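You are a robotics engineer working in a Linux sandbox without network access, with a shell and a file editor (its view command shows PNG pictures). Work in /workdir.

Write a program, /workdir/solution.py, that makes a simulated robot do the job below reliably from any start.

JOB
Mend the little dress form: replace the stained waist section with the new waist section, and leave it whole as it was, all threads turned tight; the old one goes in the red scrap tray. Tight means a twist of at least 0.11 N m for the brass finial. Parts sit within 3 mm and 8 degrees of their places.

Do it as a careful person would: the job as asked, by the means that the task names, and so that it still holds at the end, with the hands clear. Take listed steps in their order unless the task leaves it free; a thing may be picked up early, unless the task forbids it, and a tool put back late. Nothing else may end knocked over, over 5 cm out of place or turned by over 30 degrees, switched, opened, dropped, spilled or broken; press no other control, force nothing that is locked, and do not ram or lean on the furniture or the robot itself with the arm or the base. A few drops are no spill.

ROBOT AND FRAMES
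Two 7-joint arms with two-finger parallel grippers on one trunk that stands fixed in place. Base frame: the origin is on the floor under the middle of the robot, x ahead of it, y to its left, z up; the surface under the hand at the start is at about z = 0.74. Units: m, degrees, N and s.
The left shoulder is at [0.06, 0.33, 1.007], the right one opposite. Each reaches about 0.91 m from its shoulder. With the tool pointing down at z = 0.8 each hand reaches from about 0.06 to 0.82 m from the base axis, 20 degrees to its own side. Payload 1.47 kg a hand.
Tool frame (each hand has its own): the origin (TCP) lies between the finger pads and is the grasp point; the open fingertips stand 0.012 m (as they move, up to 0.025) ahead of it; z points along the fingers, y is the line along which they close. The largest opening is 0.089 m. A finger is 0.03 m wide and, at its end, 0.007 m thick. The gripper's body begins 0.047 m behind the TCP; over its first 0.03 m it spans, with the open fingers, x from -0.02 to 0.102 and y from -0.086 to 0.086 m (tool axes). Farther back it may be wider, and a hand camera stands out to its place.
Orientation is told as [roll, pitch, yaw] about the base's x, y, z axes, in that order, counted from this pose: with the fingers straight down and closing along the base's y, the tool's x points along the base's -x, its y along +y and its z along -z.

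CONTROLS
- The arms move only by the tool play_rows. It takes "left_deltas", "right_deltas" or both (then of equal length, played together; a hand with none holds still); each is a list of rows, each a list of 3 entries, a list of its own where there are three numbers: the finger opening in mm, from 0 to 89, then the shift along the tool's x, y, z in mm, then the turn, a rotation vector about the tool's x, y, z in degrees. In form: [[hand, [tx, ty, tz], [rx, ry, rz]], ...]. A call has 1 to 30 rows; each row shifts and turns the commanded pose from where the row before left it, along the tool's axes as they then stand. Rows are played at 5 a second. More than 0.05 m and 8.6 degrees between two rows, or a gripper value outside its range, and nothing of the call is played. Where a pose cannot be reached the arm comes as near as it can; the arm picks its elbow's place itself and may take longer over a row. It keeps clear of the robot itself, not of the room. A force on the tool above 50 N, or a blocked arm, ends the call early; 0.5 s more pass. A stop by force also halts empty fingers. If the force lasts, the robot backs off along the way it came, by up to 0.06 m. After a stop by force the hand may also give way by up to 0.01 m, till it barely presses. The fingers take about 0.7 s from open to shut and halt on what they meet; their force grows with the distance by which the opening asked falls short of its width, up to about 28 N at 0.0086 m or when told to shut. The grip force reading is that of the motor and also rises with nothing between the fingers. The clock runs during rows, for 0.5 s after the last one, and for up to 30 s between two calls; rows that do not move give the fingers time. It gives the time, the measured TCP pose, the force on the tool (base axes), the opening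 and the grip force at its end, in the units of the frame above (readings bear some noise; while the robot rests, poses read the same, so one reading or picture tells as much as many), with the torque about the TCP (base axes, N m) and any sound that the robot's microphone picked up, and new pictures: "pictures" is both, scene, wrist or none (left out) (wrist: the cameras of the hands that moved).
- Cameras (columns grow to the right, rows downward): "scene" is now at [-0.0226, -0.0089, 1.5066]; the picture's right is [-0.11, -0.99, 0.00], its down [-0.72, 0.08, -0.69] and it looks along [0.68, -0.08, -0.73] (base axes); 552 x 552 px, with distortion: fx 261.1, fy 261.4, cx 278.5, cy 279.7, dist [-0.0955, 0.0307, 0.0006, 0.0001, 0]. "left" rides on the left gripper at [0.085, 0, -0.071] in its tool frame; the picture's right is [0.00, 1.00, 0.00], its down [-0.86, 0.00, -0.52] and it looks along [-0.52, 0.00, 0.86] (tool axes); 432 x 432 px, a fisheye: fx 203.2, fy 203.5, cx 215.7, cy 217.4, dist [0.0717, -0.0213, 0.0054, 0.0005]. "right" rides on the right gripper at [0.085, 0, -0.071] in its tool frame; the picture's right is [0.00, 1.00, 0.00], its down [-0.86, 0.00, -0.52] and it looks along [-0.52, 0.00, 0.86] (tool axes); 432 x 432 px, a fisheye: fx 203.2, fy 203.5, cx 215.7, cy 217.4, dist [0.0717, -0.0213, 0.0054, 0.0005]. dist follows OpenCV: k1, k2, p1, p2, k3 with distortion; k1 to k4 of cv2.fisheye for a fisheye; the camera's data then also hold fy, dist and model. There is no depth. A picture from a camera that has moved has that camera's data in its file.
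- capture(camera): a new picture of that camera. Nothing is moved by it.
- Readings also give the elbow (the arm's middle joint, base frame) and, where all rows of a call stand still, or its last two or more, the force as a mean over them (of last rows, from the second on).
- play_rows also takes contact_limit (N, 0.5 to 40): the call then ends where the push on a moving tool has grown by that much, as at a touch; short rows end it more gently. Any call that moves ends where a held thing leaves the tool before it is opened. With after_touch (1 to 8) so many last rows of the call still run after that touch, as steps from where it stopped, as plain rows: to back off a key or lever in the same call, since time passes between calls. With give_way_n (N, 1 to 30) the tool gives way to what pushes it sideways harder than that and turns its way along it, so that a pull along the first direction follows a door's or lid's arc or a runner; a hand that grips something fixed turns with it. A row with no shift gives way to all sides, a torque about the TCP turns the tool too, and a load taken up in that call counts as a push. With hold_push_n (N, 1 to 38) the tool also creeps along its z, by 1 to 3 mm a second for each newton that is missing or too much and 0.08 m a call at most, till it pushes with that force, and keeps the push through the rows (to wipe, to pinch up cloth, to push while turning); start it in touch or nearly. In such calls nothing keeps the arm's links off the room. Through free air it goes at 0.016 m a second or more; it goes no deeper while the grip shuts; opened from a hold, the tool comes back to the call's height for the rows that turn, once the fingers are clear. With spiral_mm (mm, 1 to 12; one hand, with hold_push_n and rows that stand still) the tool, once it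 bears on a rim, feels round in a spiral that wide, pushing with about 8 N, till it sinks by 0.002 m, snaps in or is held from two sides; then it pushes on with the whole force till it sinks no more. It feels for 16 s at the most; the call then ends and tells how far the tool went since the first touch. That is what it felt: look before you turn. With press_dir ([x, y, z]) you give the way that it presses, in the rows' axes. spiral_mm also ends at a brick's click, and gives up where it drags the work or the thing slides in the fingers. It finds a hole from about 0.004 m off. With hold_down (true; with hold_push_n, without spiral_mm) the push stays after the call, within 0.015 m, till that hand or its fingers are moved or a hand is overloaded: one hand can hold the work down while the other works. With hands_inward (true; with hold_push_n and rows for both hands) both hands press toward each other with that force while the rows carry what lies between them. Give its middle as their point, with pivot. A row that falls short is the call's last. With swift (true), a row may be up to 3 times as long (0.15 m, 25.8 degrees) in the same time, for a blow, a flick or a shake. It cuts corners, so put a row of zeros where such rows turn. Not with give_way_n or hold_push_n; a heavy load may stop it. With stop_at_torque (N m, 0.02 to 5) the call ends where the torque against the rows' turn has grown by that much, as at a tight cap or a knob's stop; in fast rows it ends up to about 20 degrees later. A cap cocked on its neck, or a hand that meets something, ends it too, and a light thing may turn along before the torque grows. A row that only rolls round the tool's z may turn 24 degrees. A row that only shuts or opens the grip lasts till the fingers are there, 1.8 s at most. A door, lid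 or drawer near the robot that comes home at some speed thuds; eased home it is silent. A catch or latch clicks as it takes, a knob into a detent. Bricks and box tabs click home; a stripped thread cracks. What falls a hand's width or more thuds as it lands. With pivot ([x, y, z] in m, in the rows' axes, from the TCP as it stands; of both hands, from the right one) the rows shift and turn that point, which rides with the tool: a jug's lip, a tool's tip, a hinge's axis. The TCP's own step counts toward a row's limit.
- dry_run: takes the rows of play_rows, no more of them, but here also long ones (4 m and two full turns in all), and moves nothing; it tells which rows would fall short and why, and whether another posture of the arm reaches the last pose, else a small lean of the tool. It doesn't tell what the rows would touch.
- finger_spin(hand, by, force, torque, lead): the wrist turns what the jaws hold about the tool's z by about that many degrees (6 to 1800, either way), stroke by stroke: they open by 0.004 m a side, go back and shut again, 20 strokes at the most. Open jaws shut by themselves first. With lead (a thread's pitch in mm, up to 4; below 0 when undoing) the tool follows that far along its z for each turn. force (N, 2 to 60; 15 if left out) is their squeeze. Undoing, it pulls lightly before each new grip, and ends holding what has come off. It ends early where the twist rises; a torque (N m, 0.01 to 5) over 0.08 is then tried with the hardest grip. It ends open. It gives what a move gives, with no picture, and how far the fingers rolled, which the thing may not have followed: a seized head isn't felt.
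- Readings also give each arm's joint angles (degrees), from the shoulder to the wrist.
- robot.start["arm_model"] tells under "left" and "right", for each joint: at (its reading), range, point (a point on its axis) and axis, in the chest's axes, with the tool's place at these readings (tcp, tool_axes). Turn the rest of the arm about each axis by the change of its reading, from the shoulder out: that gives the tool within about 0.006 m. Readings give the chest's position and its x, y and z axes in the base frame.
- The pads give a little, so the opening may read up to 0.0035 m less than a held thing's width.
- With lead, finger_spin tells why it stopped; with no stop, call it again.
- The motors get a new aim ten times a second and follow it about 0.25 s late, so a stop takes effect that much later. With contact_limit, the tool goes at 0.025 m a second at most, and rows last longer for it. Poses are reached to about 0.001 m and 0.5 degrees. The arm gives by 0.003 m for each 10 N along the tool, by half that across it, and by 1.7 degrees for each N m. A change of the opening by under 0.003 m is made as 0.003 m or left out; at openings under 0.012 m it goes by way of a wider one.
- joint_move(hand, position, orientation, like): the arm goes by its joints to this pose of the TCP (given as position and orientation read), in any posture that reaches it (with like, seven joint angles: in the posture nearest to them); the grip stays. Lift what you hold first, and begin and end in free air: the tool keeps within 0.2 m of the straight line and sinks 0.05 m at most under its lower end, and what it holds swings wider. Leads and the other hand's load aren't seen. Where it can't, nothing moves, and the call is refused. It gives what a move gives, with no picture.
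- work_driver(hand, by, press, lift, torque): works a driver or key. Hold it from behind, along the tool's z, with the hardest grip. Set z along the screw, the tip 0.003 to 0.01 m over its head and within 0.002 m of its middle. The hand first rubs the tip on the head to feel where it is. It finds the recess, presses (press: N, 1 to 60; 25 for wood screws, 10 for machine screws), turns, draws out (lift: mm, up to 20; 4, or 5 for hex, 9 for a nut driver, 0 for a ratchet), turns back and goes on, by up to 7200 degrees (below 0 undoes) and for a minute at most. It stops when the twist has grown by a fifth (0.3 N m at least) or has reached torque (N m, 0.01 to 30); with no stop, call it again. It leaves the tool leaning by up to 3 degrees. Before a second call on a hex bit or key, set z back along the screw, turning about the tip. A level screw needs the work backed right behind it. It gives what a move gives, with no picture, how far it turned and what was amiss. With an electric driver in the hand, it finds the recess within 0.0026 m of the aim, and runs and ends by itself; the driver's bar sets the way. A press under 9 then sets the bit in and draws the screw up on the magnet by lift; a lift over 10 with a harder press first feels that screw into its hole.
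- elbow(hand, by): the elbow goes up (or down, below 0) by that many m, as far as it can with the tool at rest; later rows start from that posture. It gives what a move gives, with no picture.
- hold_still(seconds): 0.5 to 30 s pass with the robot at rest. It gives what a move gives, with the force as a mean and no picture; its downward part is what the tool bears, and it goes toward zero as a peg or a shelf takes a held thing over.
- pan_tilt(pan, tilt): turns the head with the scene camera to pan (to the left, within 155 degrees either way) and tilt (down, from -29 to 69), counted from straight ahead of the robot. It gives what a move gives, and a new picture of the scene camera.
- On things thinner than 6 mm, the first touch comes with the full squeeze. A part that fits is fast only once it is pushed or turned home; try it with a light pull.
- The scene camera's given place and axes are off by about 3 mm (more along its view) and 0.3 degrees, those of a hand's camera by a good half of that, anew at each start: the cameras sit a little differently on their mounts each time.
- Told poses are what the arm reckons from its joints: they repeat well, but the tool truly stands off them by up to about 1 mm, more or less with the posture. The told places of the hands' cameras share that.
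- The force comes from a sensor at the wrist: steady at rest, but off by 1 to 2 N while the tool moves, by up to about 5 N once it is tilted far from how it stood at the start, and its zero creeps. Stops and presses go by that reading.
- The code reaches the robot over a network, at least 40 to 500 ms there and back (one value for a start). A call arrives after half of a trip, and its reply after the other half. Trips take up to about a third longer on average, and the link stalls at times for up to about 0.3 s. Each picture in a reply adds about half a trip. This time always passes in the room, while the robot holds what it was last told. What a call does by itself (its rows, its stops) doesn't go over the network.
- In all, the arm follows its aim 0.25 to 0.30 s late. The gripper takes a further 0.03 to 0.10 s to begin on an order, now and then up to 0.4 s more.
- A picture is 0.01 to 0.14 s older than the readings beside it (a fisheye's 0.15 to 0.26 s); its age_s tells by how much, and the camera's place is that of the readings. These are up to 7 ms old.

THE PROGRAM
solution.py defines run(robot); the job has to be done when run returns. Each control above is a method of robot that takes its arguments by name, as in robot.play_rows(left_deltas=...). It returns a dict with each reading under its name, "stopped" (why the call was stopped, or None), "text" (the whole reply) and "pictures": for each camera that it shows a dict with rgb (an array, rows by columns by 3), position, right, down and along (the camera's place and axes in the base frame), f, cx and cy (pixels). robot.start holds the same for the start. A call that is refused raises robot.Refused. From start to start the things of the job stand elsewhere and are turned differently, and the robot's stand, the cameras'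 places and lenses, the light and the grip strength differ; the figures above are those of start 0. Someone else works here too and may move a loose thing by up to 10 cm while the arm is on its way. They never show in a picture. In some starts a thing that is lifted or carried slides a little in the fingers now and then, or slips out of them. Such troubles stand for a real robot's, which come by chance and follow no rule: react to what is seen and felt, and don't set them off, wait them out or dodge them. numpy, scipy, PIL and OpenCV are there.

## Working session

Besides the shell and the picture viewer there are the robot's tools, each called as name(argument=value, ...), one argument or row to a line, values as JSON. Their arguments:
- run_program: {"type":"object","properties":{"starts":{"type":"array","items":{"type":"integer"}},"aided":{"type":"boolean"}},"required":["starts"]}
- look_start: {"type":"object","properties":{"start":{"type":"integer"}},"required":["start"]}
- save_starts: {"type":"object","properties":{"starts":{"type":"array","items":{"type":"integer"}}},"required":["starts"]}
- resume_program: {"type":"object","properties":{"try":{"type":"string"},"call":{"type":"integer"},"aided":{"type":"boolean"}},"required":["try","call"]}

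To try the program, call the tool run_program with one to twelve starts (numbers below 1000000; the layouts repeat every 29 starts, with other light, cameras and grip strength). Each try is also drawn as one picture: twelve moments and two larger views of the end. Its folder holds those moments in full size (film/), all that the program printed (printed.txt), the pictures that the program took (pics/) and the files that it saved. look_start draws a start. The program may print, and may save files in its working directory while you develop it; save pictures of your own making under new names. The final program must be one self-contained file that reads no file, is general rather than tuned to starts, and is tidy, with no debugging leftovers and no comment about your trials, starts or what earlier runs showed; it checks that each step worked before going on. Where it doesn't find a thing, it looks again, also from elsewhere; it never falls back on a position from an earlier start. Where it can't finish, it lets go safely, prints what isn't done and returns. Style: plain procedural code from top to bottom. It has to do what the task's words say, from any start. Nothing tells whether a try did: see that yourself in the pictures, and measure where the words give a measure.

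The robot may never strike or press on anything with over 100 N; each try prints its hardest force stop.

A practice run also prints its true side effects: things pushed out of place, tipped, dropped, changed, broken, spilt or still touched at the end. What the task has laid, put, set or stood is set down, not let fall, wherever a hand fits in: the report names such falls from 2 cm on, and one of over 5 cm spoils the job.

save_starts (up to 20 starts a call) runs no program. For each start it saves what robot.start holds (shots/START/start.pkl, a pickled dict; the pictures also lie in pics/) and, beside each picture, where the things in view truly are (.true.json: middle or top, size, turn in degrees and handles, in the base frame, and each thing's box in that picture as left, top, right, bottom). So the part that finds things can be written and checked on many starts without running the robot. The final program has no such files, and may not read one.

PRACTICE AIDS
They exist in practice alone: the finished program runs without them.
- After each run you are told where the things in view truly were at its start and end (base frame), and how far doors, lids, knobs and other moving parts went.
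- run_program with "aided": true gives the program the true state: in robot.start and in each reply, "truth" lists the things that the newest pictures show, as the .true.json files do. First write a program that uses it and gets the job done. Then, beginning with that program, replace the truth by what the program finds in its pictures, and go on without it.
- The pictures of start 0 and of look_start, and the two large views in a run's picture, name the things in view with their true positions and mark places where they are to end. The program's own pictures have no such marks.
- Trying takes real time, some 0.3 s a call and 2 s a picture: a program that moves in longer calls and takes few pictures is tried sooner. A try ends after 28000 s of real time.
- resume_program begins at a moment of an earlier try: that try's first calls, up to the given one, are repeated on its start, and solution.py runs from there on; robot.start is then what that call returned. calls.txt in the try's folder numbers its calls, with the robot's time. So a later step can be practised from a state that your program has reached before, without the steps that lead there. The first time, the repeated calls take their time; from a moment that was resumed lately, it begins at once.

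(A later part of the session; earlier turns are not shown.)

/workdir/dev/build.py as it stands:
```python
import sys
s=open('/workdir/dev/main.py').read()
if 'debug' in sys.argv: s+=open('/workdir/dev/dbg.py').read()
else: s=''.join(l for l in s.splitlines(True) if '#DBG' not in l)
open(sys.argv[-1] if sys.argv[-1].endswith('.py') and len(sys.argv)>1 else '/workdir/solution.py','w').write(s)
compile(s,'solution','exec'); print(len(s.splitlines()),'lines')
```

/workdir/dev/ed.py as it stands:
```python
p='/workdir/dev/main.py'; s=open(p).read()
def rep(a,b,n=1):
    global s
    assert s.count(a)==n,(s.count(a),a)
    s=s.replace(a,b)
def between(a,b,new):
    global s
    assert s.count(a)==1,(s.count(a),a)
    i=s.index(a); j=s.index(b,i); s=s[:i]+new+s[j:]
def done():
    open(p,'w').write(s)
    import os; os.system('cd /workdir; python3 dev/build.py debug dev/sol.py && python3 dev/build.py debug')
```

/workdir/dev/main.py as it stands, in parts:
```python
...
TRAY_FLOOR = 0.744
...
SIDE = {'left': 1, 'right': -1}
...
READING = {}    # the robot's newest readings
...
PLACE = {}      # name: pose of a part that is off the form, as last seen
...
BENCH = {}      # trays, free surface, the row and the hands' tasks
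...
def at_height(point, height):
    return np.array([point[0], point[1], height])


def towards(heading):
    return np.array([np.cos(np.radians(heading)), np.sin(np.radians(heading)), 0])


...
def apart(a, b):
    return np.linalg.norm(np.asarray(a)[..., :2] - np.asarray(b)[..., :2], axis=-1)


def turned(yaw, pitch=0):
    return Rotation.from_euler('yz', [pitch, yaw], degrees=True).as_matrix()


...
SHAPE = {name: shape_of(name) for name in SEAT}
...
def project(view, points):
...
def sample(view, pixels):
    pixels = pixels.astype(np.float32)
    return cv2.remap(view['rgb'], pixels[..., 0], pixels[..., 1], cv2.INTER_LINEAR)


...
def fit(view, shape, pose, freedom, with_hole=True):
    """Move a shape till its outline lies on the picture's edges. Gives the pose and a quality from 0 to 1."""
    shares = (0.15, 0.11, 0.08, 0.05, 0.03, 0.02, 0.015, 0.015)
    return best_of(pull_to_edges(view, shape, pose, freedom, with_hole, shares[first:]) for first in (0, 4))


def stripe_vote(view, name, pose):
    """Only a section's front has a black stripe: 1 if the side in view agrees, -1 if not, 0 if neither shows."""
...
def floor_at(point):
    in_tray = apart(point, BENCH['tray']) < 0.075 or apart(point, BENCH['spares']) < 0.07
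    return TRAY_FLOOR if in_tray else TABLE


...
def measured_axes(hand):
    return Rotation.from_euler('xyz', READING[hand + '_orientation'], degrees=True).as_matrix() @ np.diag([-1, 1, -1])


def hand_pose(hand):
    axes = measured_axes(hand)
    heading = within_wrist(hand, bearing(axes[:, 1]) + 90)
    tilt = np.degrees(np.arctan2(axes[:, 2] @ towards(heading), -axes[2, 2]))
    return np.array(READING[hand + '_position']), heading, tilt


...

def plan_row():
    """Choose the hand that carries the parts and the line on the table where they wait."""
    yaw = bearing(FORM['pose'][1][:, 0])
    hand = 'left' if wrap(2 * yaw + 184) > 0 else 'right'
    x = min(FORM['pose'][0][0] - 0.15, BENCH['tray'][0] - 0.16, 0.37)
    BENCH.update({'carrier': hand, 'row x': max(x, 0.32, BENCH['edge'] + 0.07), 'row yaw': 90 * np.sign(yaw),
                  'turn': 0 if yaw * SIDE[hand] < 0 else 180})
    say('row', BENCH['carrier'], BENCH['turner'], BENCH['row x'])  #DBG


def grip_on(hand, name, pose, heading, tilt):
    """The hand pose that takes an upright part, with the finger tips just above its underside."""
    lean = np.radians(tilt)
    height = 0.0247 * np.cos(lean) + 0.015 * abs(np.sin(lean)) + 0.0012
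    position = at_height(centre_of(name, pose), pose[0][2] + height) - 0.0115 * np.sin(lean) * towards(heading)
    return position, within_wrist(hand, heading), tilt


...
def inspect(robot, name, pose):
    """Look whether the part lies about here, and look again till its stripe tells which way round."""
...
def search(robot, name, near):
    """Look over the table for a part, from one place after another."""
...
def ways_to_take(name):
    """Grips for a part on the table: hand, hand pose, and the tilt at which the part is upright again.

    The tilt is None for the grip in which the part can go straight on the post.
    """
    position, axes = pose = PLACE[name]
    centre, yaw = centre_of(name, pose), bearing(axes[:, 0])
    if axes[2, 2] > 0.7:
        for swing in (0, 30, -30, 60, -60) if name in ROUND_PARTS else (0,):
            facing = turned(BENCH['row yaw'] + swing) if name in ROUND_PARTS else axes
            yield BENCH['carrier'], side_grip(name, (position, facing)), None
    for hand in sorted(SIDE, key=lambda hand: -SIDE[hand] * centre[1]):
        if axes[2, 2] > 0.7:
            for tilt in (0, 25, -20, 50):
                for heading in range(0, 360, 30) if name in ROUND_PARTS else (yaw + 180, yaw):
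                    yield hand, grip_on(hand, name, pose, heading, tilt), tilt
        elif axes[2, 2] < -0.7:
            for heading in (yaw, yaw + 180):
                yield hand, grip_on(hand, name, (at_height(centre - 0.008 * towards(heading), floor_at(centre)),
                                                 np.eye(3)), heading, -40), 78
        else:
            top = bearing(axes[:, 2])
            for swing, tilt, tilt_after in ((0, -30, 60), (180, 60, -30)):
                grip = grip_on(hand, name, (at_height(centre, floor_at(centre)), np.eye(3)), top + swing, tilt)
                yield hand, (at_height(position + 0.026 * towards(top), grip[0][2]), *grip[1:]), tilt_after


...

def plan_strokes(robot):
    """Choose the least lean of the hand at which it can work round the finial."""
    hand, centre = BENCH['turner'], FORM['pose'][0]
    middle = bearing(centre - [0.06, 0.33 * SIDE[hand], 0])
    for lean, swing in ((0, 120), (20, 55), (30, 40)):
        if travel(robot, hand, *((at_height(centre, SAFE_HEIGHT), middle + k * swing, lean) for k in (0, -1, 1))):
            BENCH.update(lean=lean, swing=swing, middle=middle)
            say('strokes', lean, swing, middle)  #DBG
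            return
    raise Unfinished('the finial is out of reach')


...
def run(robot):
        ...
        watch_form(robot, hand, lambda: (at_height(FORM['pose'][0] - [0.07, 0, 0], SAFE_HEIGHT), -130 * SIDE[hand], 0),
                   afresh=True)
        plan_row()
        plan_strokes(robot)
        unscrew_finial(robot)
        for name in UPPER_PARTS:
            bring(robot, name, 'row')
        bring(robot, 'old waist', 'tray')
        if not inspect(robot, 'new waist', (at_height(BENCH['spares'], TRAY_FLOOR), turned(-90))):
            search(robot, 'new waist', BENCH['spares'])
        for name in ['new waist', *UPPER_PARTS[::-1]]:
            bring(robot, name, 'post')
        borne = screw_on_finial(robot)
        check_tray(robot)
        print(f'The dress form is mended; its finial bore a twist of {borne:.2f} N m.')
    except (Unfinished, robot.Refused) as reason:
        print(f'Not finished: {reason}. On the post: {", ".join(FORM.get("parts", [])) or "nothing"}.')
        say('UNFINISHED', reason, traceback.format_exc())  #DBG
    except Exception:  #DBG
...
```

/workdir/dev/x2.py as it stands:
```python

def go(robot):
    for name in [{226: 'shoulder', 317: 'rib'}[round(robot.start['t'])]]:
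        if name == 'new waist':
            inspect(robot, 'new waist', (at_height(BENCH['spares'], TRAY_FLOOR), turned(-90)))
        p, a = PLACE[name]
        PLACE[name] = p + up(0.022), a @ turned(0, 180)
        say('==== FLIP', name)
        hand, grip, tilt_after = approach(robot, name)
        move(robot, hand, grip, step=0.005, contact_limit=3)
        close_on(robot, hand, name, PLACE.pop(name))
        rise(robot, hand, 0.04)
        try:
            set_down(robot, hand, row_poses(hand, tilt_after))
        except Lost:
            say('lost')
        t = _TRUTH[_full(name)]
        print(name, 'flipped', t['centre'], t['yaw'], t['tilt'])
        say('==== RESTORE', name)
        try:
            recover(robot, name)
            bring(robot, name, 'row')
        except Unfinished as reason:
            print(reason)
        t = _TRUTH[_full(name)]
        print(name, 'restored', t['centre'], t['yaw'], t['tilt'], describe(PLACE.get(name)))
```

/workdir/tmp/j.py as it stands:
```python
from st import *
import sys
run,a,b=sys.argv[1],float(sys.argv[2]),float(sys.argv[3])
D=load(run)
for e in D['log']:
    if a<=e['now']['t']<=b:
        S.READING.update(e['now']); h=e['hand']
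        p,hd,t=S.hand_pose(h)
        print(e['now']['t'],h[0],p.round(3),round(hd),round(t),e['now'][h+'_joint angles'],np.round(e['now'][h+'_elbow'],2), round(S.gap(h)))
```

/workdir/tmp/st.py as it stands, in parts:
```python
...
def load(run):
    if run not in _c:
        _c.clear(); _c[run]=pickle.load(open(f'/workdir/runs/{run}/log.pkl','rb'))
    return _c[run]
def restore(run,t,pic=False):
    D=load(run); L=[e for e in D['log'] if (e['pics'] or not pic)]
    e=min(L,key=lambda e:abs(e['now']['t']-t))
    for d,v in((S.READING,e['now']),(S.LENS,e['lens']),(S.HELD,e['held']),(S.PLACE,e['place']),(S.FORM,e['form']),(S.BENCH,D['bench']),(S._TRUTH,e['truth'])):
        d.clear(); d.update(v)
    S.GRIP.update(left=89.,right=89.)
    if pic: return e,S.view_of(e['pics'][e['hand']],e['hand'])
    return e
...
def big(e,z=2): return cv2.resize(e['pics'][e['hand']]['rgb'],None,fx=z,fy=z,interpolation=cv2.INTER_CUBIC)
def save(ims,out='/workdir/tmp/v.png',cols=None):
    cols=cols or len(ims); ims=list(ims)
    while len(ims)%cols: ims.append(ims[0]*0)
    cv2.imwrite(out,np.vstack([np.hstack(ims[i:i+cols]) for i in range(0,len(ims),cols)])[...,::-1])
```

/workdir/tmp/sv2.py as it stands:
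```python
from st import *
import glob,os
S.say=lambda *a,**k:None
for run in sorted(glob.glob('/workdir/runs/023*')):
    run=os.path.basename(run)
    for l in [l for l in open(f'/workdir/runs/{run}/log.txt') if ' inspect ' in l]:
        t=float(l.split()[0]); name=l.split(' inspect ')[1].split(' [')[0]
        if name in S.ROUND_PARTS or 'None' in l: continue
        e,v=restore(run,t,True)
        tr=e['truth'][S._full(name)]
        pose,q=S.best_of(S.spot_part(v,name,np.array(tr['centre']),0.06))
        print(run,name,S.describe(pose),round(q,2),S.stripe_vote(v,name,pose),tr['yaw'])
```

```bash
cd /workdir; cut -c1-220 runs/032_start28/log.txt | head -24; cd tmp; python3 j.py 032_start28 317 360 | cut -c1-150 | head -30
```

```text
317 ==== FLIP rib
324 take rib right (([ 0.3692, -0.0157,  0.7698]), (-89.83110862491435), -40) 78
328 grip rib r[ 0.3692 -0.0156  0.7685] -90/-40 F[0.6, 0.0, -0.1] M[0.06, 0.01, 0.03] g52.1
339    TEXT stopped in row 5 (right hand): the arm was blocked (hand on something outside); the commanded pose is now the measured one []
339 down rib 33.5 r[ 0.371  -0.0318  0.7999] 90/78 F[0.4, -0.1, -0.7] M[0.07, -0.01, 0.07] g52.1
342    TEXT stopped in row 4 (right hand): the arm was blocked (hand on something outside); the commanded pose is now the measured one []
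342 down rib 36.3 r[ 0.3709 -0.0825  0.8027] 90/78 F[0.7, -0.1, -0.5] M[0.03, 0.01, 0.12] g52.1
346    TEXT stopped in row 4 (right hand): the arm was blocked (hand on something outside); the commanded pose is now the measured one []
346 down rib 35.6 r[ 0.3709 -0.1323  0.802 ] 90/78 F[0.9, -0.4, -0.2] M[0.02, 0.0, 0.14] g52.1
349    TEXT stopped in row 4 (right hand): the arm was blocked (hand on something outside); the commanded pose is now the measured one []
349 down rib 37.3 r[ 0.3708 -0.1823  0.8037] 90/78 F[1.0, -0.7, -1.2] M[0.14, 0.02, 0.16] g52.1
353    TEXT stopped in row 4 (right hand): the arm was blocked (hand on something outside); the commanded pose is now the measured one []
353 down rib 37.0 r[ 0.371  -0.2325  0.8034] 90/78 F[0.8, -0.3, -0.6] M[0.06, 0.02, 0.12] g52.1
357    TEXT stopped in row 3 (right hand): the arm was blocked (hand on something outside); the commanded pose is now the measured one []
357 down rib 50.9 r[ 0.3702 -0.2823  0.8173] 90/78 F[0.7, -0.2, -0.4] M[0.04, 0.0, 0.1] g52.1
358 CRASH Traceback (most recent call last):
  File "solution.py", line 1384, in run
    try: go(robot)
         ~~^^^^^^^
  File "solution.py", line 1362, in go
    set_down(robot, hand, row_poses(hand, tilt_after))
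    ~~~~~~~~^^^^^^^^^^^^^^^^^^^^^^^^^^^^^^^^^^^^^^^^^^
  File "solution.py", line 885, in set_down
    raise Unfinished(f'there is no room to set the {name} down')
323.6 r [ 0.369 -0.016  0.83 ] -90 -40 [-31.9, 41.3, 67.5, 122.6, 176.5, -20.6, -63.8] [ 0.26 -0.4   1.21] 78
326.8 r [ 0.369 -0.016  0.768] -90 -40 [-27.9, 49.6, 65.0, 124.1, 153.5, -14.4, -45.3] [ 0.29 -0.4   1.18] 78
328.0 r [ 0.369 -0.016  0.768] -90 -40 [-27.9, 49.6, 65.0, 124.1, 153.6, -14.4, -45.3] [ 0.29 -0.4   1.18] 52
329.3 r [ 0.369 -0.015  0.809] -90 -40 [-32.0, 46.7, 71.6, 124.2, 155.5, -18.9, -43.8] [ 0.28 -0.41  1.2 ] 52
336.3 r [ 0.37  -0.031  0.806] 84 74 [-50.9, 74.7, 45.2, 142.6, -91.9, -24.7, -22.2] [ 0.27 -0.53  1.05] 52
337.1 r [ 0.37  -0.032  0.805] 90 78 [-40.9, 72.1, 40.1, 130.9, -109.6, -36.8, -1.6] [ 0.3  -0.49  1.06] 52
338.6 r [ 0.371 -0.032  0.8  ] 90 78 [-40.7, 72.9, 39.7, 130.2, -109.6, -36.6, -3.0] [ 0.3  -0.5   1.05] 52
339.6 r [ 0.371 -0.032  0.83 ] 90 78 [-41.4, 67.2, 42.1, 133.1, -108.3, -37.3, 1.3] [ 0.3  -0.49  1.08] 52
340.9 r [ 0.37  -0.082  0.806] 90 78 [-42.6, 67.2, 34.4, 130.2, -115.5, -44.7, 2.7] [ 0.29 -0.5   1.08] 52
342.2 r [ 0.371 -0.082  0.803] 90 78 [-42.5, 67.6, 34.2, 129.8, -115.6, -44.6, 2.2] [ 0.29 -0.5   1.08] 52
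343.2 r [ 0.371 -0.082  0.832] 90 78 [-43.4, 62.2, 36.4, 132.8, -114.2, -45.6, 5.2] [ 0.28 -0.5   1.11] 52
344.5 r [ 0.37  -0.132  0.806] 90 78 [-44.2, 63.0, 29.2, 128.8, -120.8, -51.5, 6.3] [ 0.28 -0.51  1.1 ] 52
345.8 r [ 0.371 -0.132  0.802] 90 78 [-43.9, 63.5, 28.9, 128.2, -120.9, -51.4, 5.7] [ 0.28 -0.51  1.1 ] 52
346.8 r [ 0.37  -0.132  0.832] 90 78 [-44.6, 57.9, 30.8, 131.3, -119.6, -52.7, 8.6] [ 0.27 -0.5   1.12] 52
348.1 r [ 0.37  -0.182  0.806] 90 78 [-45.3, 60.5, 24.0, 125.7, -125.9, -58.5, 9.3] [ 0.27 -0.51  1.11] 52
349.3 r [ 0.371 -0.182  0.804] 90 78 [-45.4, 61.1, 23.9, 125.4, -125.9, -58.3, 8.2] [ 0.27 -0.51  1.11] 52
350.4 r [ 0.371 -0.182  0.833] 90 78 [-45.8, 55.5, 25.3, 128.3, -124.8, -60.0, 11.0] [ 0.26 -0.51  1.13] 52
351.7 r [ 0.37  -0.232  0.806] 90 78 [-46.5, 59.6, 19.3, 121.5, -130.3, -65.2, 11.1] [ 0.26 -0.52  1.11] 52
352.9 r [ 0.371 -0.232  0.803] 90 78 [-46.4, 59.8, 19.1, 121.2, -130.3, -65.0, 10.5] [ 0.26 -0.52  1.11] 52
353.9 r [ 0.37  -0.232  0.833] 90 78 [-46.7, 54.3, 20.1, 124.3, -129.4, -66.6, 13.0] [ 0.26 -0.51  1.14] 52
355.2 r [ 0.37  -0.282  0.806] 90 78 [-47.7, 59.7, 14.9, 116.2, -134.0, -71.7, 12.4] [ 0.26 -0.53  1.11] 52
357.1 r [ 0.37  -0.282  0.817] 90 78 [-47.8, 57.6, 15.1, 117.5, -133.7, -72.3, 12.9] [ 0.25 -0.52  1.12] 52
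358.2 r [ 0.37  -0.282  0.848] 90 78 [-48.1, 52.4, 15.9, 120.3, -132.8, -74.1, 14.8] [ 0.25 -0.52  1.15] 52
```

```bash
cd /workdir/tmp; python3 j.py 031_start28 226 295 | cut -c1-150 | awk '$0 ~ / (78|-40) \[/' | head -30; python3 - <<'E'
from st import *
import glob,os
# lowest wrist centre in ordinary runs
for run in ['024_start13','024_start28','024_start21','024_start23','024_start18','024_start20']:
    D=load(run); best=[]
    for e in D['log']:
        S.READING.update(e['now']); h=e['hand']; q7=np.radians(e['now'][h+'_joint angles'][6])
        w=S.hand_pose(h)[0]+S.measured_axes(h)@[-0.076*np.cos(q7),-0.076*S.SIDE[h]*np.sin(q7),-0.247]
        f=e['form']['pose'][0] if e['form'].get('pose') else np.zeros(3)
        best.append((w[2],S.apart(w,f) if w[2]<1.02 else 9,e['now']['t'],e['now'][h+'_joint angles'][5]))
    b=np.array(best); print(run,'low',b[b[:,0].argmin()].round(3),'near form',b[b[:,1].argmin()].round(3))
E
```

```text
234.8 l [0.37  0.301 0.83 ] -90 -40 [118.8, -26.3, -88.6, 144.4, -57.9, 81.1, -19.4] [0.17 0.42 1.27] 72
237.8 l [0.37  0.301 0.77 ] -90 -40 [134.5, -31.7, -107.6, 144.5, -66.6, 76.8, -11.8] [0.21 0.41 1.25] 72
239.0 l [0.37 0.3  0.77] -90 -40 [134.3, -31.7, -107.5, 144.4, -66.6, 76.7, -12.0] [0.21 0.42 1.25] 45
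240.3 l [0.37  0.301 0.81 ] -90 -40 [123.5, -26.3, -94.7, 145.1, -60.1, 77.8, -17.8] [0.18 0.41 1.27] 45
244.8 l [0.451 0.268 0.813] -90 78 [77.7, -100.4, -109.1, 130.2, -30.0, 57.9, -91.1] [0.05 0.62 0.94] 45
247.7 l [0.45  0.269 0.776] -90 78 [80.0, -99.0, -113.7, 127.6, -28.3, 56.2, -97.1] [0.06 0.62 0.94] 45
248.5 l [0.45  0.268 0.776] -90 78 [79.9, -99.0, -113.8, 127.8, -28.2, 56.2, -97.1] [0.06 0.62 0.94] 45
249.5 l [0.45  0.268 0.776] -90 78 [79.9, -99.0, -113.8, 127.8, -28.2, 56.2, -97.1] [0.06 0.62 0.94] 71
251.0 l [0.449 0.268 0.837] -90 78 [77.8, -95.9, -106.8, 132.5, -25.3, 56.5, -91.9] [0.05 0.62 0.96] 71
251.8 l [0.45  0.268 0.836] -90 78 [77.8, -96.0, -106.9, 132.4, -25.3, 56.5, -92.0] [0.05 0.62 0.96] 71
254.8 l [0.45  0.268 0.836] -90 78 [77.8, -96.0, -106.9, 132.4, -25.3, 56.5, -92.0] [0.05 0.62 0.96] 88
256.3 l [0.449 0.269 0.897] -90 78 [76.4, -93.7, -99.1, 135.0, -21.4, 57.6, -86.7] [0.04 0.63 0.98] 88
273.4 l [0.448 0.262 0.83 ] -102 -40 [133.2, -53.2, -93.5, 131.4, -78.0, 101.2, -22.8] [0.26 0.47 1.18] 71
274.3 l [0.448 0.262 0.83 ] -102 -40 [133.1, -53.2, -93.4, 131.4, -78.1, 101.2, -22.8] [0.26 0.47 1.18] 71
275.5 l [0.45  0.268 0.829] -101 -40 [132.5, -53.0, -93.6, 131.6, -78.4, 101.1, -22.7] [0.26 0.47 1.18] 71
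276.4 l [0.45  0.269 0.829] -101 -40 [132.3, -52.9, -93.5, 131.8, -78.4, 101.1, -22.7] [0.26 0.47 1.18] 71
279.5 l [0.45  0.268 0.77 ] -102 -40 [137.2, -57.4, -102.8, 132.1, -85.4, 97.7, -18.4] [0.28 0.47 1.16] 71
280.3 l [0.45  0.268 0.77 ] -102 -40 [137.1, -57.4, -102.8, 132.0, -85.4, 97.7, -18.4] [0.28 0.47 1.16] 71
281.4 l [0.45  0.268 0.77 ] -102 -40 [137.1, -57.4, -102.8, 132.0, -85.3, 97.7, -18.4] [0.28 0.47 1.16] 46
282.7 l [0.45  0.268 0.81 ] -102 -40 [133.7, -54.1, -96.5, 132.0, -80.4, 99.5, -21.9] [0.26 0.47 1.17] 46
287.2 l [0.451 0.266 0.813] -89 78 [76.8, -102.9, -109.0, 130.2, -32.5, 58.7, -89.8] [0.04 0.62 0.92] 46
290.1 l [0.45  0.266 0.776] -90 78 [80.5, -98.1, -114.0, 127.9, -27.4, 55.6, -98.0] [0.06 0.62 0.94] 46
290.9 l [0.45  0.266 0.777] -90 78 [80.4, -98.2, -113.9, 128.0, -27.3, 55.7, -98.0] [0.06 0.62 0.94] 46
291.9 l [0.45  0.267 0.777] -90 78 [80.6, -98.2, -113.8, 127.7, -27.2, 56.0, -97.9] [0.06 0.62 0.94] 71
293.4 l [0.449 0.266 0.837] -90 78 [78.5, -95.1, -107.0, 132.2, -24.1, 56.4, -92.6] [0.05 0.63 0.96] 71
294.2 l [0.45  0.266 0.836] -90 78 [78.5, -95.3, -107.0, 132.1, -24.1, 56.4, -92.7] [0.05 0.63 0.96] 71
024_start13 low [  0.83    0.227 376.4   -48.5  ] near form [  0.951   0.179 301.6    68.5  ]
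024_start28 low [  0.911   0.357 635.8    15.6  ] near form [  0.944   0.18  417.2    50.   ]
024_start21 low [  0.833   0.288 372.6   -27.2  ] near form [  1.02    0.216 403.1    38.7  ]
024_start23 low [  0.882   0.243 358.9     7.9  ] near form [  1.018   0.158 389.7    50.3  ]
024_start18 low [  0.913   0.331 679.5    11.8  ] near form [  1.016   0.224 409.     42.2  ]
024_start20 low [  0.878   0.341 335.    -64.9  ] near form [  1.006   0.227 314.4    -8.1  ]
```

```bash
cd /workdir/dev; cat > e9.py <<'E'
from ed import *
rep('''            for heading in (yaw, yaw + 180):
                yield hand, grip_on(hand, name, (at_height(centre - 0.008 * towards(heading), floor_at(centre)),
                                                 np.eye(3)), heading, -40), 78
''','''            for heading in (yaw, yaw + 180):
                if SIDE[hand] * towards(heading)[1] < 0.3:
                    near_end = at_height(centre - 0.008 * towards(heading), floor_at(centre))
                    yield hand, grip_on(hand, name, (near_end, np.eye(3)), heading, -40), 78
''')
done()
E
python3 e9.py; cd ..; python3 dev/res.py dev/x2.py 024_start28:226 024_start28:317
```

```text
1349 lines
1349 lines
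024_start28 t 226.3 call ['152', '226.3', 's', 'play_rows']
024_start28 t 316.7 call ['211', '316.7', 's', 'play_rows']
```

resume_program(
  try="024_start28",
  call=211,
  aided=true,
)

```text
start 28: the program ran to its end; ended at 378 s after 28 calls; force stops 0; side effects: none; picture: runs/033_start28/film.png
truly, at the start (base frame, m): dress form foot middle [0.576, 0.02, 0.86], turned -98.0 degrees; seat section middle [0.578, 0.02, 0.806], turned -98.0 degrees; hip section middle [0.578, 0.02, 0.828], turned -98.0 degrees; new waist section middle [0.602, 0.198, 0.755], turned -101.0 degrees; rib section middle [0.573, 0.021, 0.872], turned -98.0 degrees; bust section middle [0.571, 0.021, 0.894], turned -98.0 degrees; chest section middle [0.572, 0.021, 0.916], turned -98.0 degrees; shoulder section middle [0.576, 0.02, 0.938], turned -98.0 degrees; neck block middle [0.576, 0.02, 0.959], turned -98.0 degrees; brass finial middle [0.576, 0.02, 0.986], turned -98.0 degrees; stained waist section middle [0.576, 0.02, 0.85], turned -98.0 degrees; red scrap tray top [0.541, -0.151, 0.744], turned -87.0 degrees
truly, at the end (base frame, m): dress form foot middle [0.576, 0.02, 0.86], turned -97.0 degrees; seat section middle [0.578, 0.02, 0.806], turned -97.0 degrees; hip section middle [0.578, 0.02, 0.828], turned -97.0 degrees; new waist section middle [0.602, 0.198, 0.755], turned -101.0 degrees; rib section middle [0.312, 0.014, 0.751], turned 120.0 degrees; bust section middle [0.369, 0.082, 0.751], turned -90.0 degrees; chest section middle [0.37, 0.189, 0.751], turned -90.0 degrees; shoulder section middle [0.37, 0.299, 0.751], turned -90.0 degrees; neck block middle [0.37, 0.384, 0.75], turned -89.0 degrees; stained waist section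 middle [0.576, 0.02, 0.85], turned -97.0 degrees; red scrap tray top [0.541, -0.151, 0.744], turned -87.0 degrees; green spares tray middle [0.602, 0.198, 0.746], turned -101.0 degrees; patched orange t-shirt middle [0.806, 0.421, 0.778], its own corners (two of the hem, then the upper outer ends) [[0.836, 0.398, 0.745], [0.778, 0.409, 0.745], [0.711, 0.388, 0.745], [0.856, 0.464, 0.745]], the middle of its top edge [0.771, 0.425, 0.804], 17% lying open; mending basket middle [0.795, 0.415, 0.767], turned -90.0 degrees; pressing cloth middle [0.57, 0.441, 0.756], its own corners [[0.523, 0.546, 0.741], [0.51, 0.4, 0.74], [0.628, 0.387, 0.741], [0.639, 0.536, 0.741]], 30% lying open; red scrap tray middle [0.541, -0.151, 0.752], turned -87.0 degrees
rib flipped [0.312, 0.014, 0.751] 120.0 180
344 RECOVER rib [ 0.3242 -0.00
353 SHORT (([0.42, 0.05, 1.09]
354 SHORT (([0.4127, 0.0466, 1
356 SHORT (([0.27, 0.45, 1.27]
356 UNWIND l[0.3653 0.1739 1.1
the rib lies where no hand can take it
rib restored [0.312, 0.014, 0.751] 120.0 180 [0.6006 0.2022 0.7631] yaw 80 up -1.00
```

```bash
cd /workdir; cut -c1-330 runs/033_start28/log.txt | head -24; cd tmp; cat > a.py <<'E'
from st import *
D=load('033_start28')
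ims=[big(e,1.3) for e in D['log'] if e['pics']]
print([e['now']['t'] for e in D['log'] if e['pics']])
save(ims,cols=3)
E
python3 a.py
```

```text
317 ==== FLIP rib
325 take rib left (([ 0.3692, -0.0157,  0.7698]), (-89.83110862491435), -40) 78
329 grip rib l[ 0.3683 -0.0161  0.7703] -90/-40 F[0.2, 0.1, 0.4] M[-0.04, 0.04, 0.01] g52.1
339 down rib 10.1 l[ 0.3239 -0.0067  0.7762] -30/78 F[1.4, 0.6, 1.0] M[0.02, 0.13, -0.13] g52.1
344 follow rib [0.3172 0.0176 0.7597] yaw 121 up -1.00 q0.39 | err [ 2.8  2.1 -2.3] true yaw 120.0 tilt 180
344 lost
344 ==== RESTORE rib
344 RECOVER rib [ 0.3242 -0.007   0.8363]
353 SHORT (([0.42, 0.05, 1.09]), -170, 0) l[0.4127 0.0466 1.0773] -161/5 F[0.3, -0.3, 0.1] M[0.03, 0.05, -0.02] g88.5
354 SHORT (([0.4127, 0.0466, 1.17  ]), (-161.06722406763498), (4.7002272877960545)) l[0.4126 0.0466 1.077 ] -161/5 F[0.3, -0.4, 0.0] M[0.04, 0.05, -0.02] g88.5
356 SHORT (([0.27, 0.45, 1.27]), (-160.96722406763502), (4.700227287796054)) l[0.3653 0.1739 1.1371] -161/4 F[0.6, -0.5, -0.2] M[0.06, 0.1, -0.01] g88.5
356 UNWIND l[0.3653 0.1739 1.1371] -161/4 F[0.6, -0.5, -0.2] M[0.06, 0.1, -0.01] g88.5 [35.7, 7.7, -12.7, 80.6, -175.2, -94.7, 42.5]
367 search rib [('[0.6034 0.1958 0.7645] yaw -100 up -1.00', (0.73)), ('[0.3123 0.0075 0.7615] yaw -73 up -1.00', (0.44)), ('[0.3666 0.1665 0.7402] yaw 64 up 1.00', (0.31)), ('[0.3656 0.0531 0.7399] yaw -137 up 1.00', (0.23)), ('[0.3754 0.2192 0.7398] yaw 92 up 1.00', (0.21))]
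378 inspect rib [0.6006 0.2022 0.7631] yaw 80 up -1.00 q0.70 1 | err [285.9 188.7   1.1] true yaw 120.0 tilt 180
378 ---- rib row
378 END
[343.7, 367.1, 378.0]
```

View /workdir/tmp/v.png

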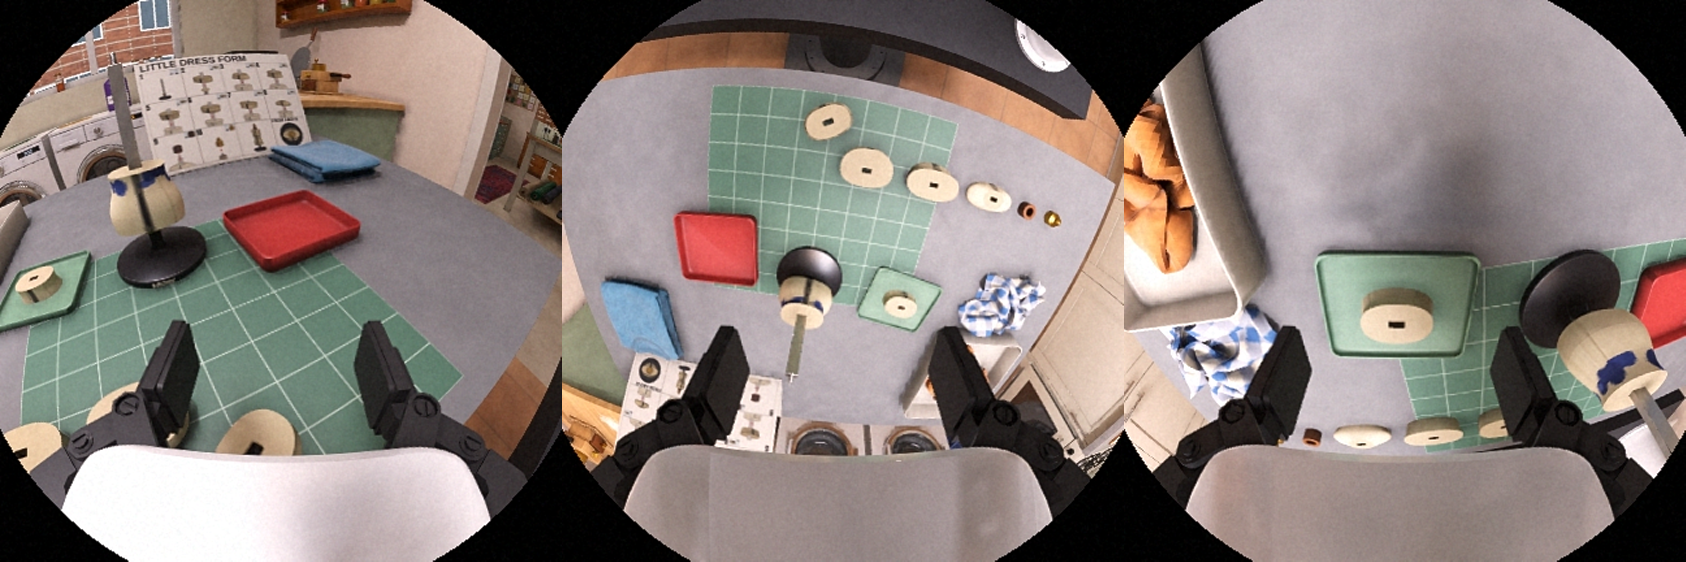

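```bash
cd /workdir/dev; cat > e10.py <<'E'
from ed import *
blk='''        if not inspect(robot, 'new waist', (at_height(BENCH['spares'], TRAY_FLOOR), turned(-90))):
            search(robot, 'new waist', BENCH['spares'])
'''
rep(blk,'')
rep('''        plan_row()
        plan_strokes(robot)
''','''        plan_row()
'''+blk+'''        plan_strokes(robot)
''')
done()
E
python3 e10.py; cd ..; python3 - <<'E'
s=open('dev/x2.py').read()
s=s.replace("""        if name == 'new waist':
            inspect(robot, 'new waist', (at_height(BENCH['spares'], TRAY_FLOOR), turned(-90)))
""","""        PLACE['new waist'] = np.array([0.602, 0.198, 0.744]), turned(-101)
""")
open('dev/x2.py','w').write(s)
E
python3 dev/res.py dev/x2.py 024_start28:226 024_start28:317
```

```text
1349 lines
1349 lines
024_start28 t 226.3 call ['152', '226.3', 's', 'play_rows']
024_start28 t 316.7 call ['211', '316.7', 's', 'play_rows']
```

resume_program(
  try="024_start28",
  call=211,
  aided=true,
)

```text
start 28: the program ran to its end; ended at 432 s after 63 calls; force stops 0; side effects: none; picture: runs/034_start28/film.png
truly, at the start (base frame, m): dress form foot middle [0.576, 0.02, 0.86], turned -98.0 degrees; seat section middle [0.578, 0.02, 0.806], turned -98.0 degrees; hip section middle [0.578, 0.02, 0.828], turned -98.0 degrees; new waist section middle [0.602, 0.198, 0.755], turned -101.0 degrees; rib section middle [0.573, 0.021, 0.872], turned -98.0 degrees; bust section middle [0.571, 0.021, 0.894], turned -98.0 degrees; chest section middle [0.572, 0.021, 0.916], turned -98.0 degrees; shoulder section middle [0.576, 0.02, 0.938], turned -98.0 degrees; neck block middle [0.576, 0.02, 0.959], turned -98.0 degrees; brass finial middle [0.576, 0.02, 0.986],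 turned -98.0 degrees; stained waist section middle [0.576, 0.02, 0.85], turned -98.0 degrees; red scrap tray top [0.541, -0.151, 0.744], turned -87.0 degrees
truly, at the end (base frame, m): dress form foot middle [0.576, 0.02, 0.86], turned -97.0 degrees; seat section middle [0.578, 0.02, 0.806], turned -97.0 degrees; hip section middle [0.578, 0.02, 0.828], turned -97.0 degrees; new waist section middle [0.602, 0.198, 0.755], turned -101.0 degrees; rib section middle [0.369, -0.015, 0.751], turned -90.0 degrees; bust section middle [0.369, 0.082, 0.751], turned -90.0 degrees; chest section middle [0.37, 0.189, 0.751], turned -90.0 degrees; shoulder section middle [0.37, 0.299, 0.751], turned -90.0 degrees; neck block middle [0.37, 0.384, 0.75], turned -89.0 degrees; brass finial middle [0.369, 0.454, 0.757], turned -58.0 degrees; stained waist section middle [0.576, 0.02, 0.85], turned -97.0 degrees; red scrap tray top [0.541, -0.151, 0.744], turned -87.0 degrees; red scrap tray middle [0.541, -0.151, 0.752], turned -87.0 degrees; green spares tray middle [0.602, 0.198, 0.746], turned -101.0 degrees
rib flipped [0.398, -0.067, 0.751] -25.0 0
345 RECOVER rib [ 0.3242 -0.03
rib restored [0.369, -0.015, 0.751] -90.0 0 [ 0.3707 -0.0146  0.7402] yaw -90 up 1.00
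```

```bash
cd /workdir; cut -c1-230 runs/034_start28/log.txt | head -34; python3 dev/build.py debug
```

```text
317 ==== FLIP rib
326 take rib left (([ 0.3692, -0.0157,  0.7698]), (-89.83110862491435), -40) 78
331 grip rib l[ 0.3695 -0.0156  0.7703] -89/-40 F[-0.6, 0.5, 3.2] M[-0.01, -0.02, 0.01] g52.1
341 down rib 10.4 l[ 0.3245 -0.0298  0.7759] -30/78 F[1.1, 1.3, 2.2] M[0.11, 0.26, -0.21] g52.1
345 follow rib [ 0.4029 -0.0623  0.7362] yaw -24 up 1.00 q0.00 | err [ 3.8  2.1 -3.8] true yaw -25.0 tilt 0
345 lost
345 ==== RESTORE rib
345 RECOVER rib [ 0.3242 -0.0302  0.8364]
356 search rib [('[ 0.4012 -0.0666  0.737 ] yaw -25 up 1.00', (0.88)), ('[0.3762 0.1631 0.74  ] yaw -58 up 1.00', (0.32)), ('[0.3578 0.2671 0.7399] yaw 49 up 1.00', (0.31)), ('[0.3732 0.0509 0.74  ] yaw 114 up 1.00', (0.21)), ('[0
372 inspect rib [ 0.3994 -0.0652  0.7368] yaw -25 up 1.00 q0.88 1 | err [ 0.3 -0.7 -3.2] true yaw -25.0 tilt 0
372 ---- rib row
383 take rib right (([ 0.3983, -0.0677,  0.7627]), (155.2509619532284), 0) 0
384 follow rib [ 0.3981 -0.0649  0.7379] yaw -24 up 1.00 q0.90 | err [-1.  -0.4 -2.1] true yaw -25.0 tilt 0
388 follow rib [ 0.3978 -0.0647  0.7385] yaw -25 up 1.00 q0.84 | err [-1.4 -0.2 -1.5] true yaw -25.0 tilt 0
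389 grip rib r[ 0.3979 -0.067   0.7627] 155/0 F[0.2, -0.1, 0.2] M[-0.02, 0.03, 0.0] g52.1
396 down rib -0.2 r[ 0.3709 -0.0163  0.7626] 90/0 F[0.1, -0.3, 0.0] M[0.03, 0.03, -0.01] g52.1
400 follow rib [ 0.3732 -0.0158  0.7376] yaw -90 up 1.00 q0.87 | err [-0.5  0.2 -2.4] true yaw -90.0 tilt 0
400 lens [-0.4993 -0.7145 -2.4076]
405 inspect rib [ 0.3734 -0.0168  0.7377] yaw -90 up 1.00 q0.74 -1 | err [-0.4 -0.8 -2.3] true yaw -90.0 tilt 0
408 inspect rib [ 0.3736 -0.0168  0.7371] yaw -90 up 1.00 q0.74 -1 | err [-0.1 -0.8 -2.9] true yaw -90.0 tilt 0
412 inspect rib [ 0.3731 -0.017   0.7382] yaw -90 up 1.00 q0.74 -1 | err [-0.7 -1.  -1.8] true yaw -90.0 tilt 0
416 take rib right (([ 0.3703, -0.0269,  0.7648]), (89.78700708472402), 60) None
417 follow rib [ 0.3732 -0.015   0.7396] yaw -90 up 1.00 q0.97 | err [-0.5  1.  -0.4] true yaw -90.0 tilt 0
421 follow rib [ 0.3732 -0.0152  0.7398] yaw -90 up 1.00 q0.94 | err [-0.5  0.8 -0.2] true yaw -90.0 tilt 0
423 grip rib r[ 0.3695 -0.0269  0.765 ] 90/60 F[0.8, -0.2, 0.1] M[0.11, 0.01, 0.05] g52.1
428 down rib -0.1 r[ 0.3692 -0.0264  0.765 ] 90/60 F[0.3, -0.6, 0.3] M[0.13, -0.01, 0.05] g52.1
432 follow rib [ 0.3707 -0.0146  0.7392] yaw -90 up 1.00 q0.95 | err [-1.   0.4 -0.8] true yaw -90.0 tilt 0
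432 END
1349 lines
```

```bash
cd /workdir/dev; cat > e11.py <<'E'
from ed import *
between('def stripe_vote(', 'def floor_at(', '''def stripe_vote(view, name, pose):
    """Only a section's front has a black stripe: 1 if the side in view agrees, -1 if not, 0 if neither shows."""
    girth, brim = SHAPE[name]['rings'][[1, 2 if pose[1][2, 2] > 0 else 0]]
    for face in (-1, 1):
        depth = (face * girth[:, 1]).max()
        overhang = (face * brim[:, 1]).max() - depth
        spots = np.array([[x, face * depth, girth[0, 2]] for x in np.linspace(-0.01, 0.01, 9)]) @ pose[1].T + pose[0]
        sight = view['position'] - spots[4]
        if overhang < 0.003 and face * pose[1][:, 1] @ sight > 0.4 * np.linalg.norm(sight):
            shade = sample(view, project(view, spots)[None])[0].mean(1)
            return -face if shade[3:6].min() < 0.65 * min(shade[0], shade[-1]) else face
    return 0


''')
done()
E
python3 e11.py; cd ../tmp; python3 sv2.py; python3 - <<'E'
from st import *
for t in (372,405):
    e,v=restore('034_start28',t,True); tr=e['truth']['rib section']
    c=np.array(tr['centre'])
    for yaw in (tr['yaw'],tr['yaw']+180):
        for pitch in (0,180):
            a=S.turned(yaw,pitch); p=c-a@[0,S.SHAPE['rib']['middle'],0.011]
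            pose,q=S.fit(v,S.SHAPE['rib'],(p,a),S.LEVEL); print(t,yaw,pitch,round(q,2),S.stripe_vote(v,'rib',pose))
E
```

```text
1351 lines
1351 lines
023_start10 new waist [0.6302 0.3117 0.7422] yaw -100 up 1.00 0.89 1 -100.0
023_start10 chest [0.3702 0.1914 0.7368] yaw -89 up 1.00 0.94 1 -89.0
023_start10 shoulder [0.365  0.3011 0.7392] yaw -90 up 1.00 0.87 1 -90.0
023_start13 new waist [0.5369 0.3518 0.7426] yaw -106 up 1.00 0.89 1 -106.0
023_start14 new waist [0.5384 0.2823 0.7432] yaw -84 up 1.00 0.91 1 -83.0
023_start16 new waist [0.5358 0.2699 0.7455] yaw -86 up 1.00 0.81 1 -86.0
023_start16 chest [ 0.3897 -0.088   0.739 ] yaw -90 up 1.00 0.88 1 -90.0
023_start17 new waist [0.5303 0.3638 0.7425] yaw -90 up 1.00 0.89 1 -91.0
023_start18 new waist [0.5953 0.345  0.7457] yaw 95 up 1.00 0.79 0 -86.0
023_start19 new waist [0.6537 0.3397 0.742 ] yaw -58 up 1.00 0.9 0 -58.0
023_start3 new waist [0.6229 0.2637 0.7422] yaw -85 up 1.00 0.86 1 -86.0
023_start6 new waist [0.5454 0.3499 0.7442] yaw -87 up 1.00 0.87 1 -87.0
023_start7 new waist [0.5294 0.2591 0.7452] yaw -84 up 1.00 0.88 1 -84.0
023_start8 new waist [0.5721 0.2041 0.7418] yaw -103 up 1.00 0.9 1 -102.0
023_start9 new waist [0.6499 0.3458 0.743 ] yaw -100 up 1.00 0.87 1 -100.0
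372 -25.0 0 0.88 0
372 -25.0 180 0.37 -1
372 155.0 0 0.56 1
372 155.0 180 0.52 1
405 -90.0 0 0.84 0
405 -90.0 180 0.35 -1
405 90.0 0 0.52 1
405 90.0 180 0.26 1
```

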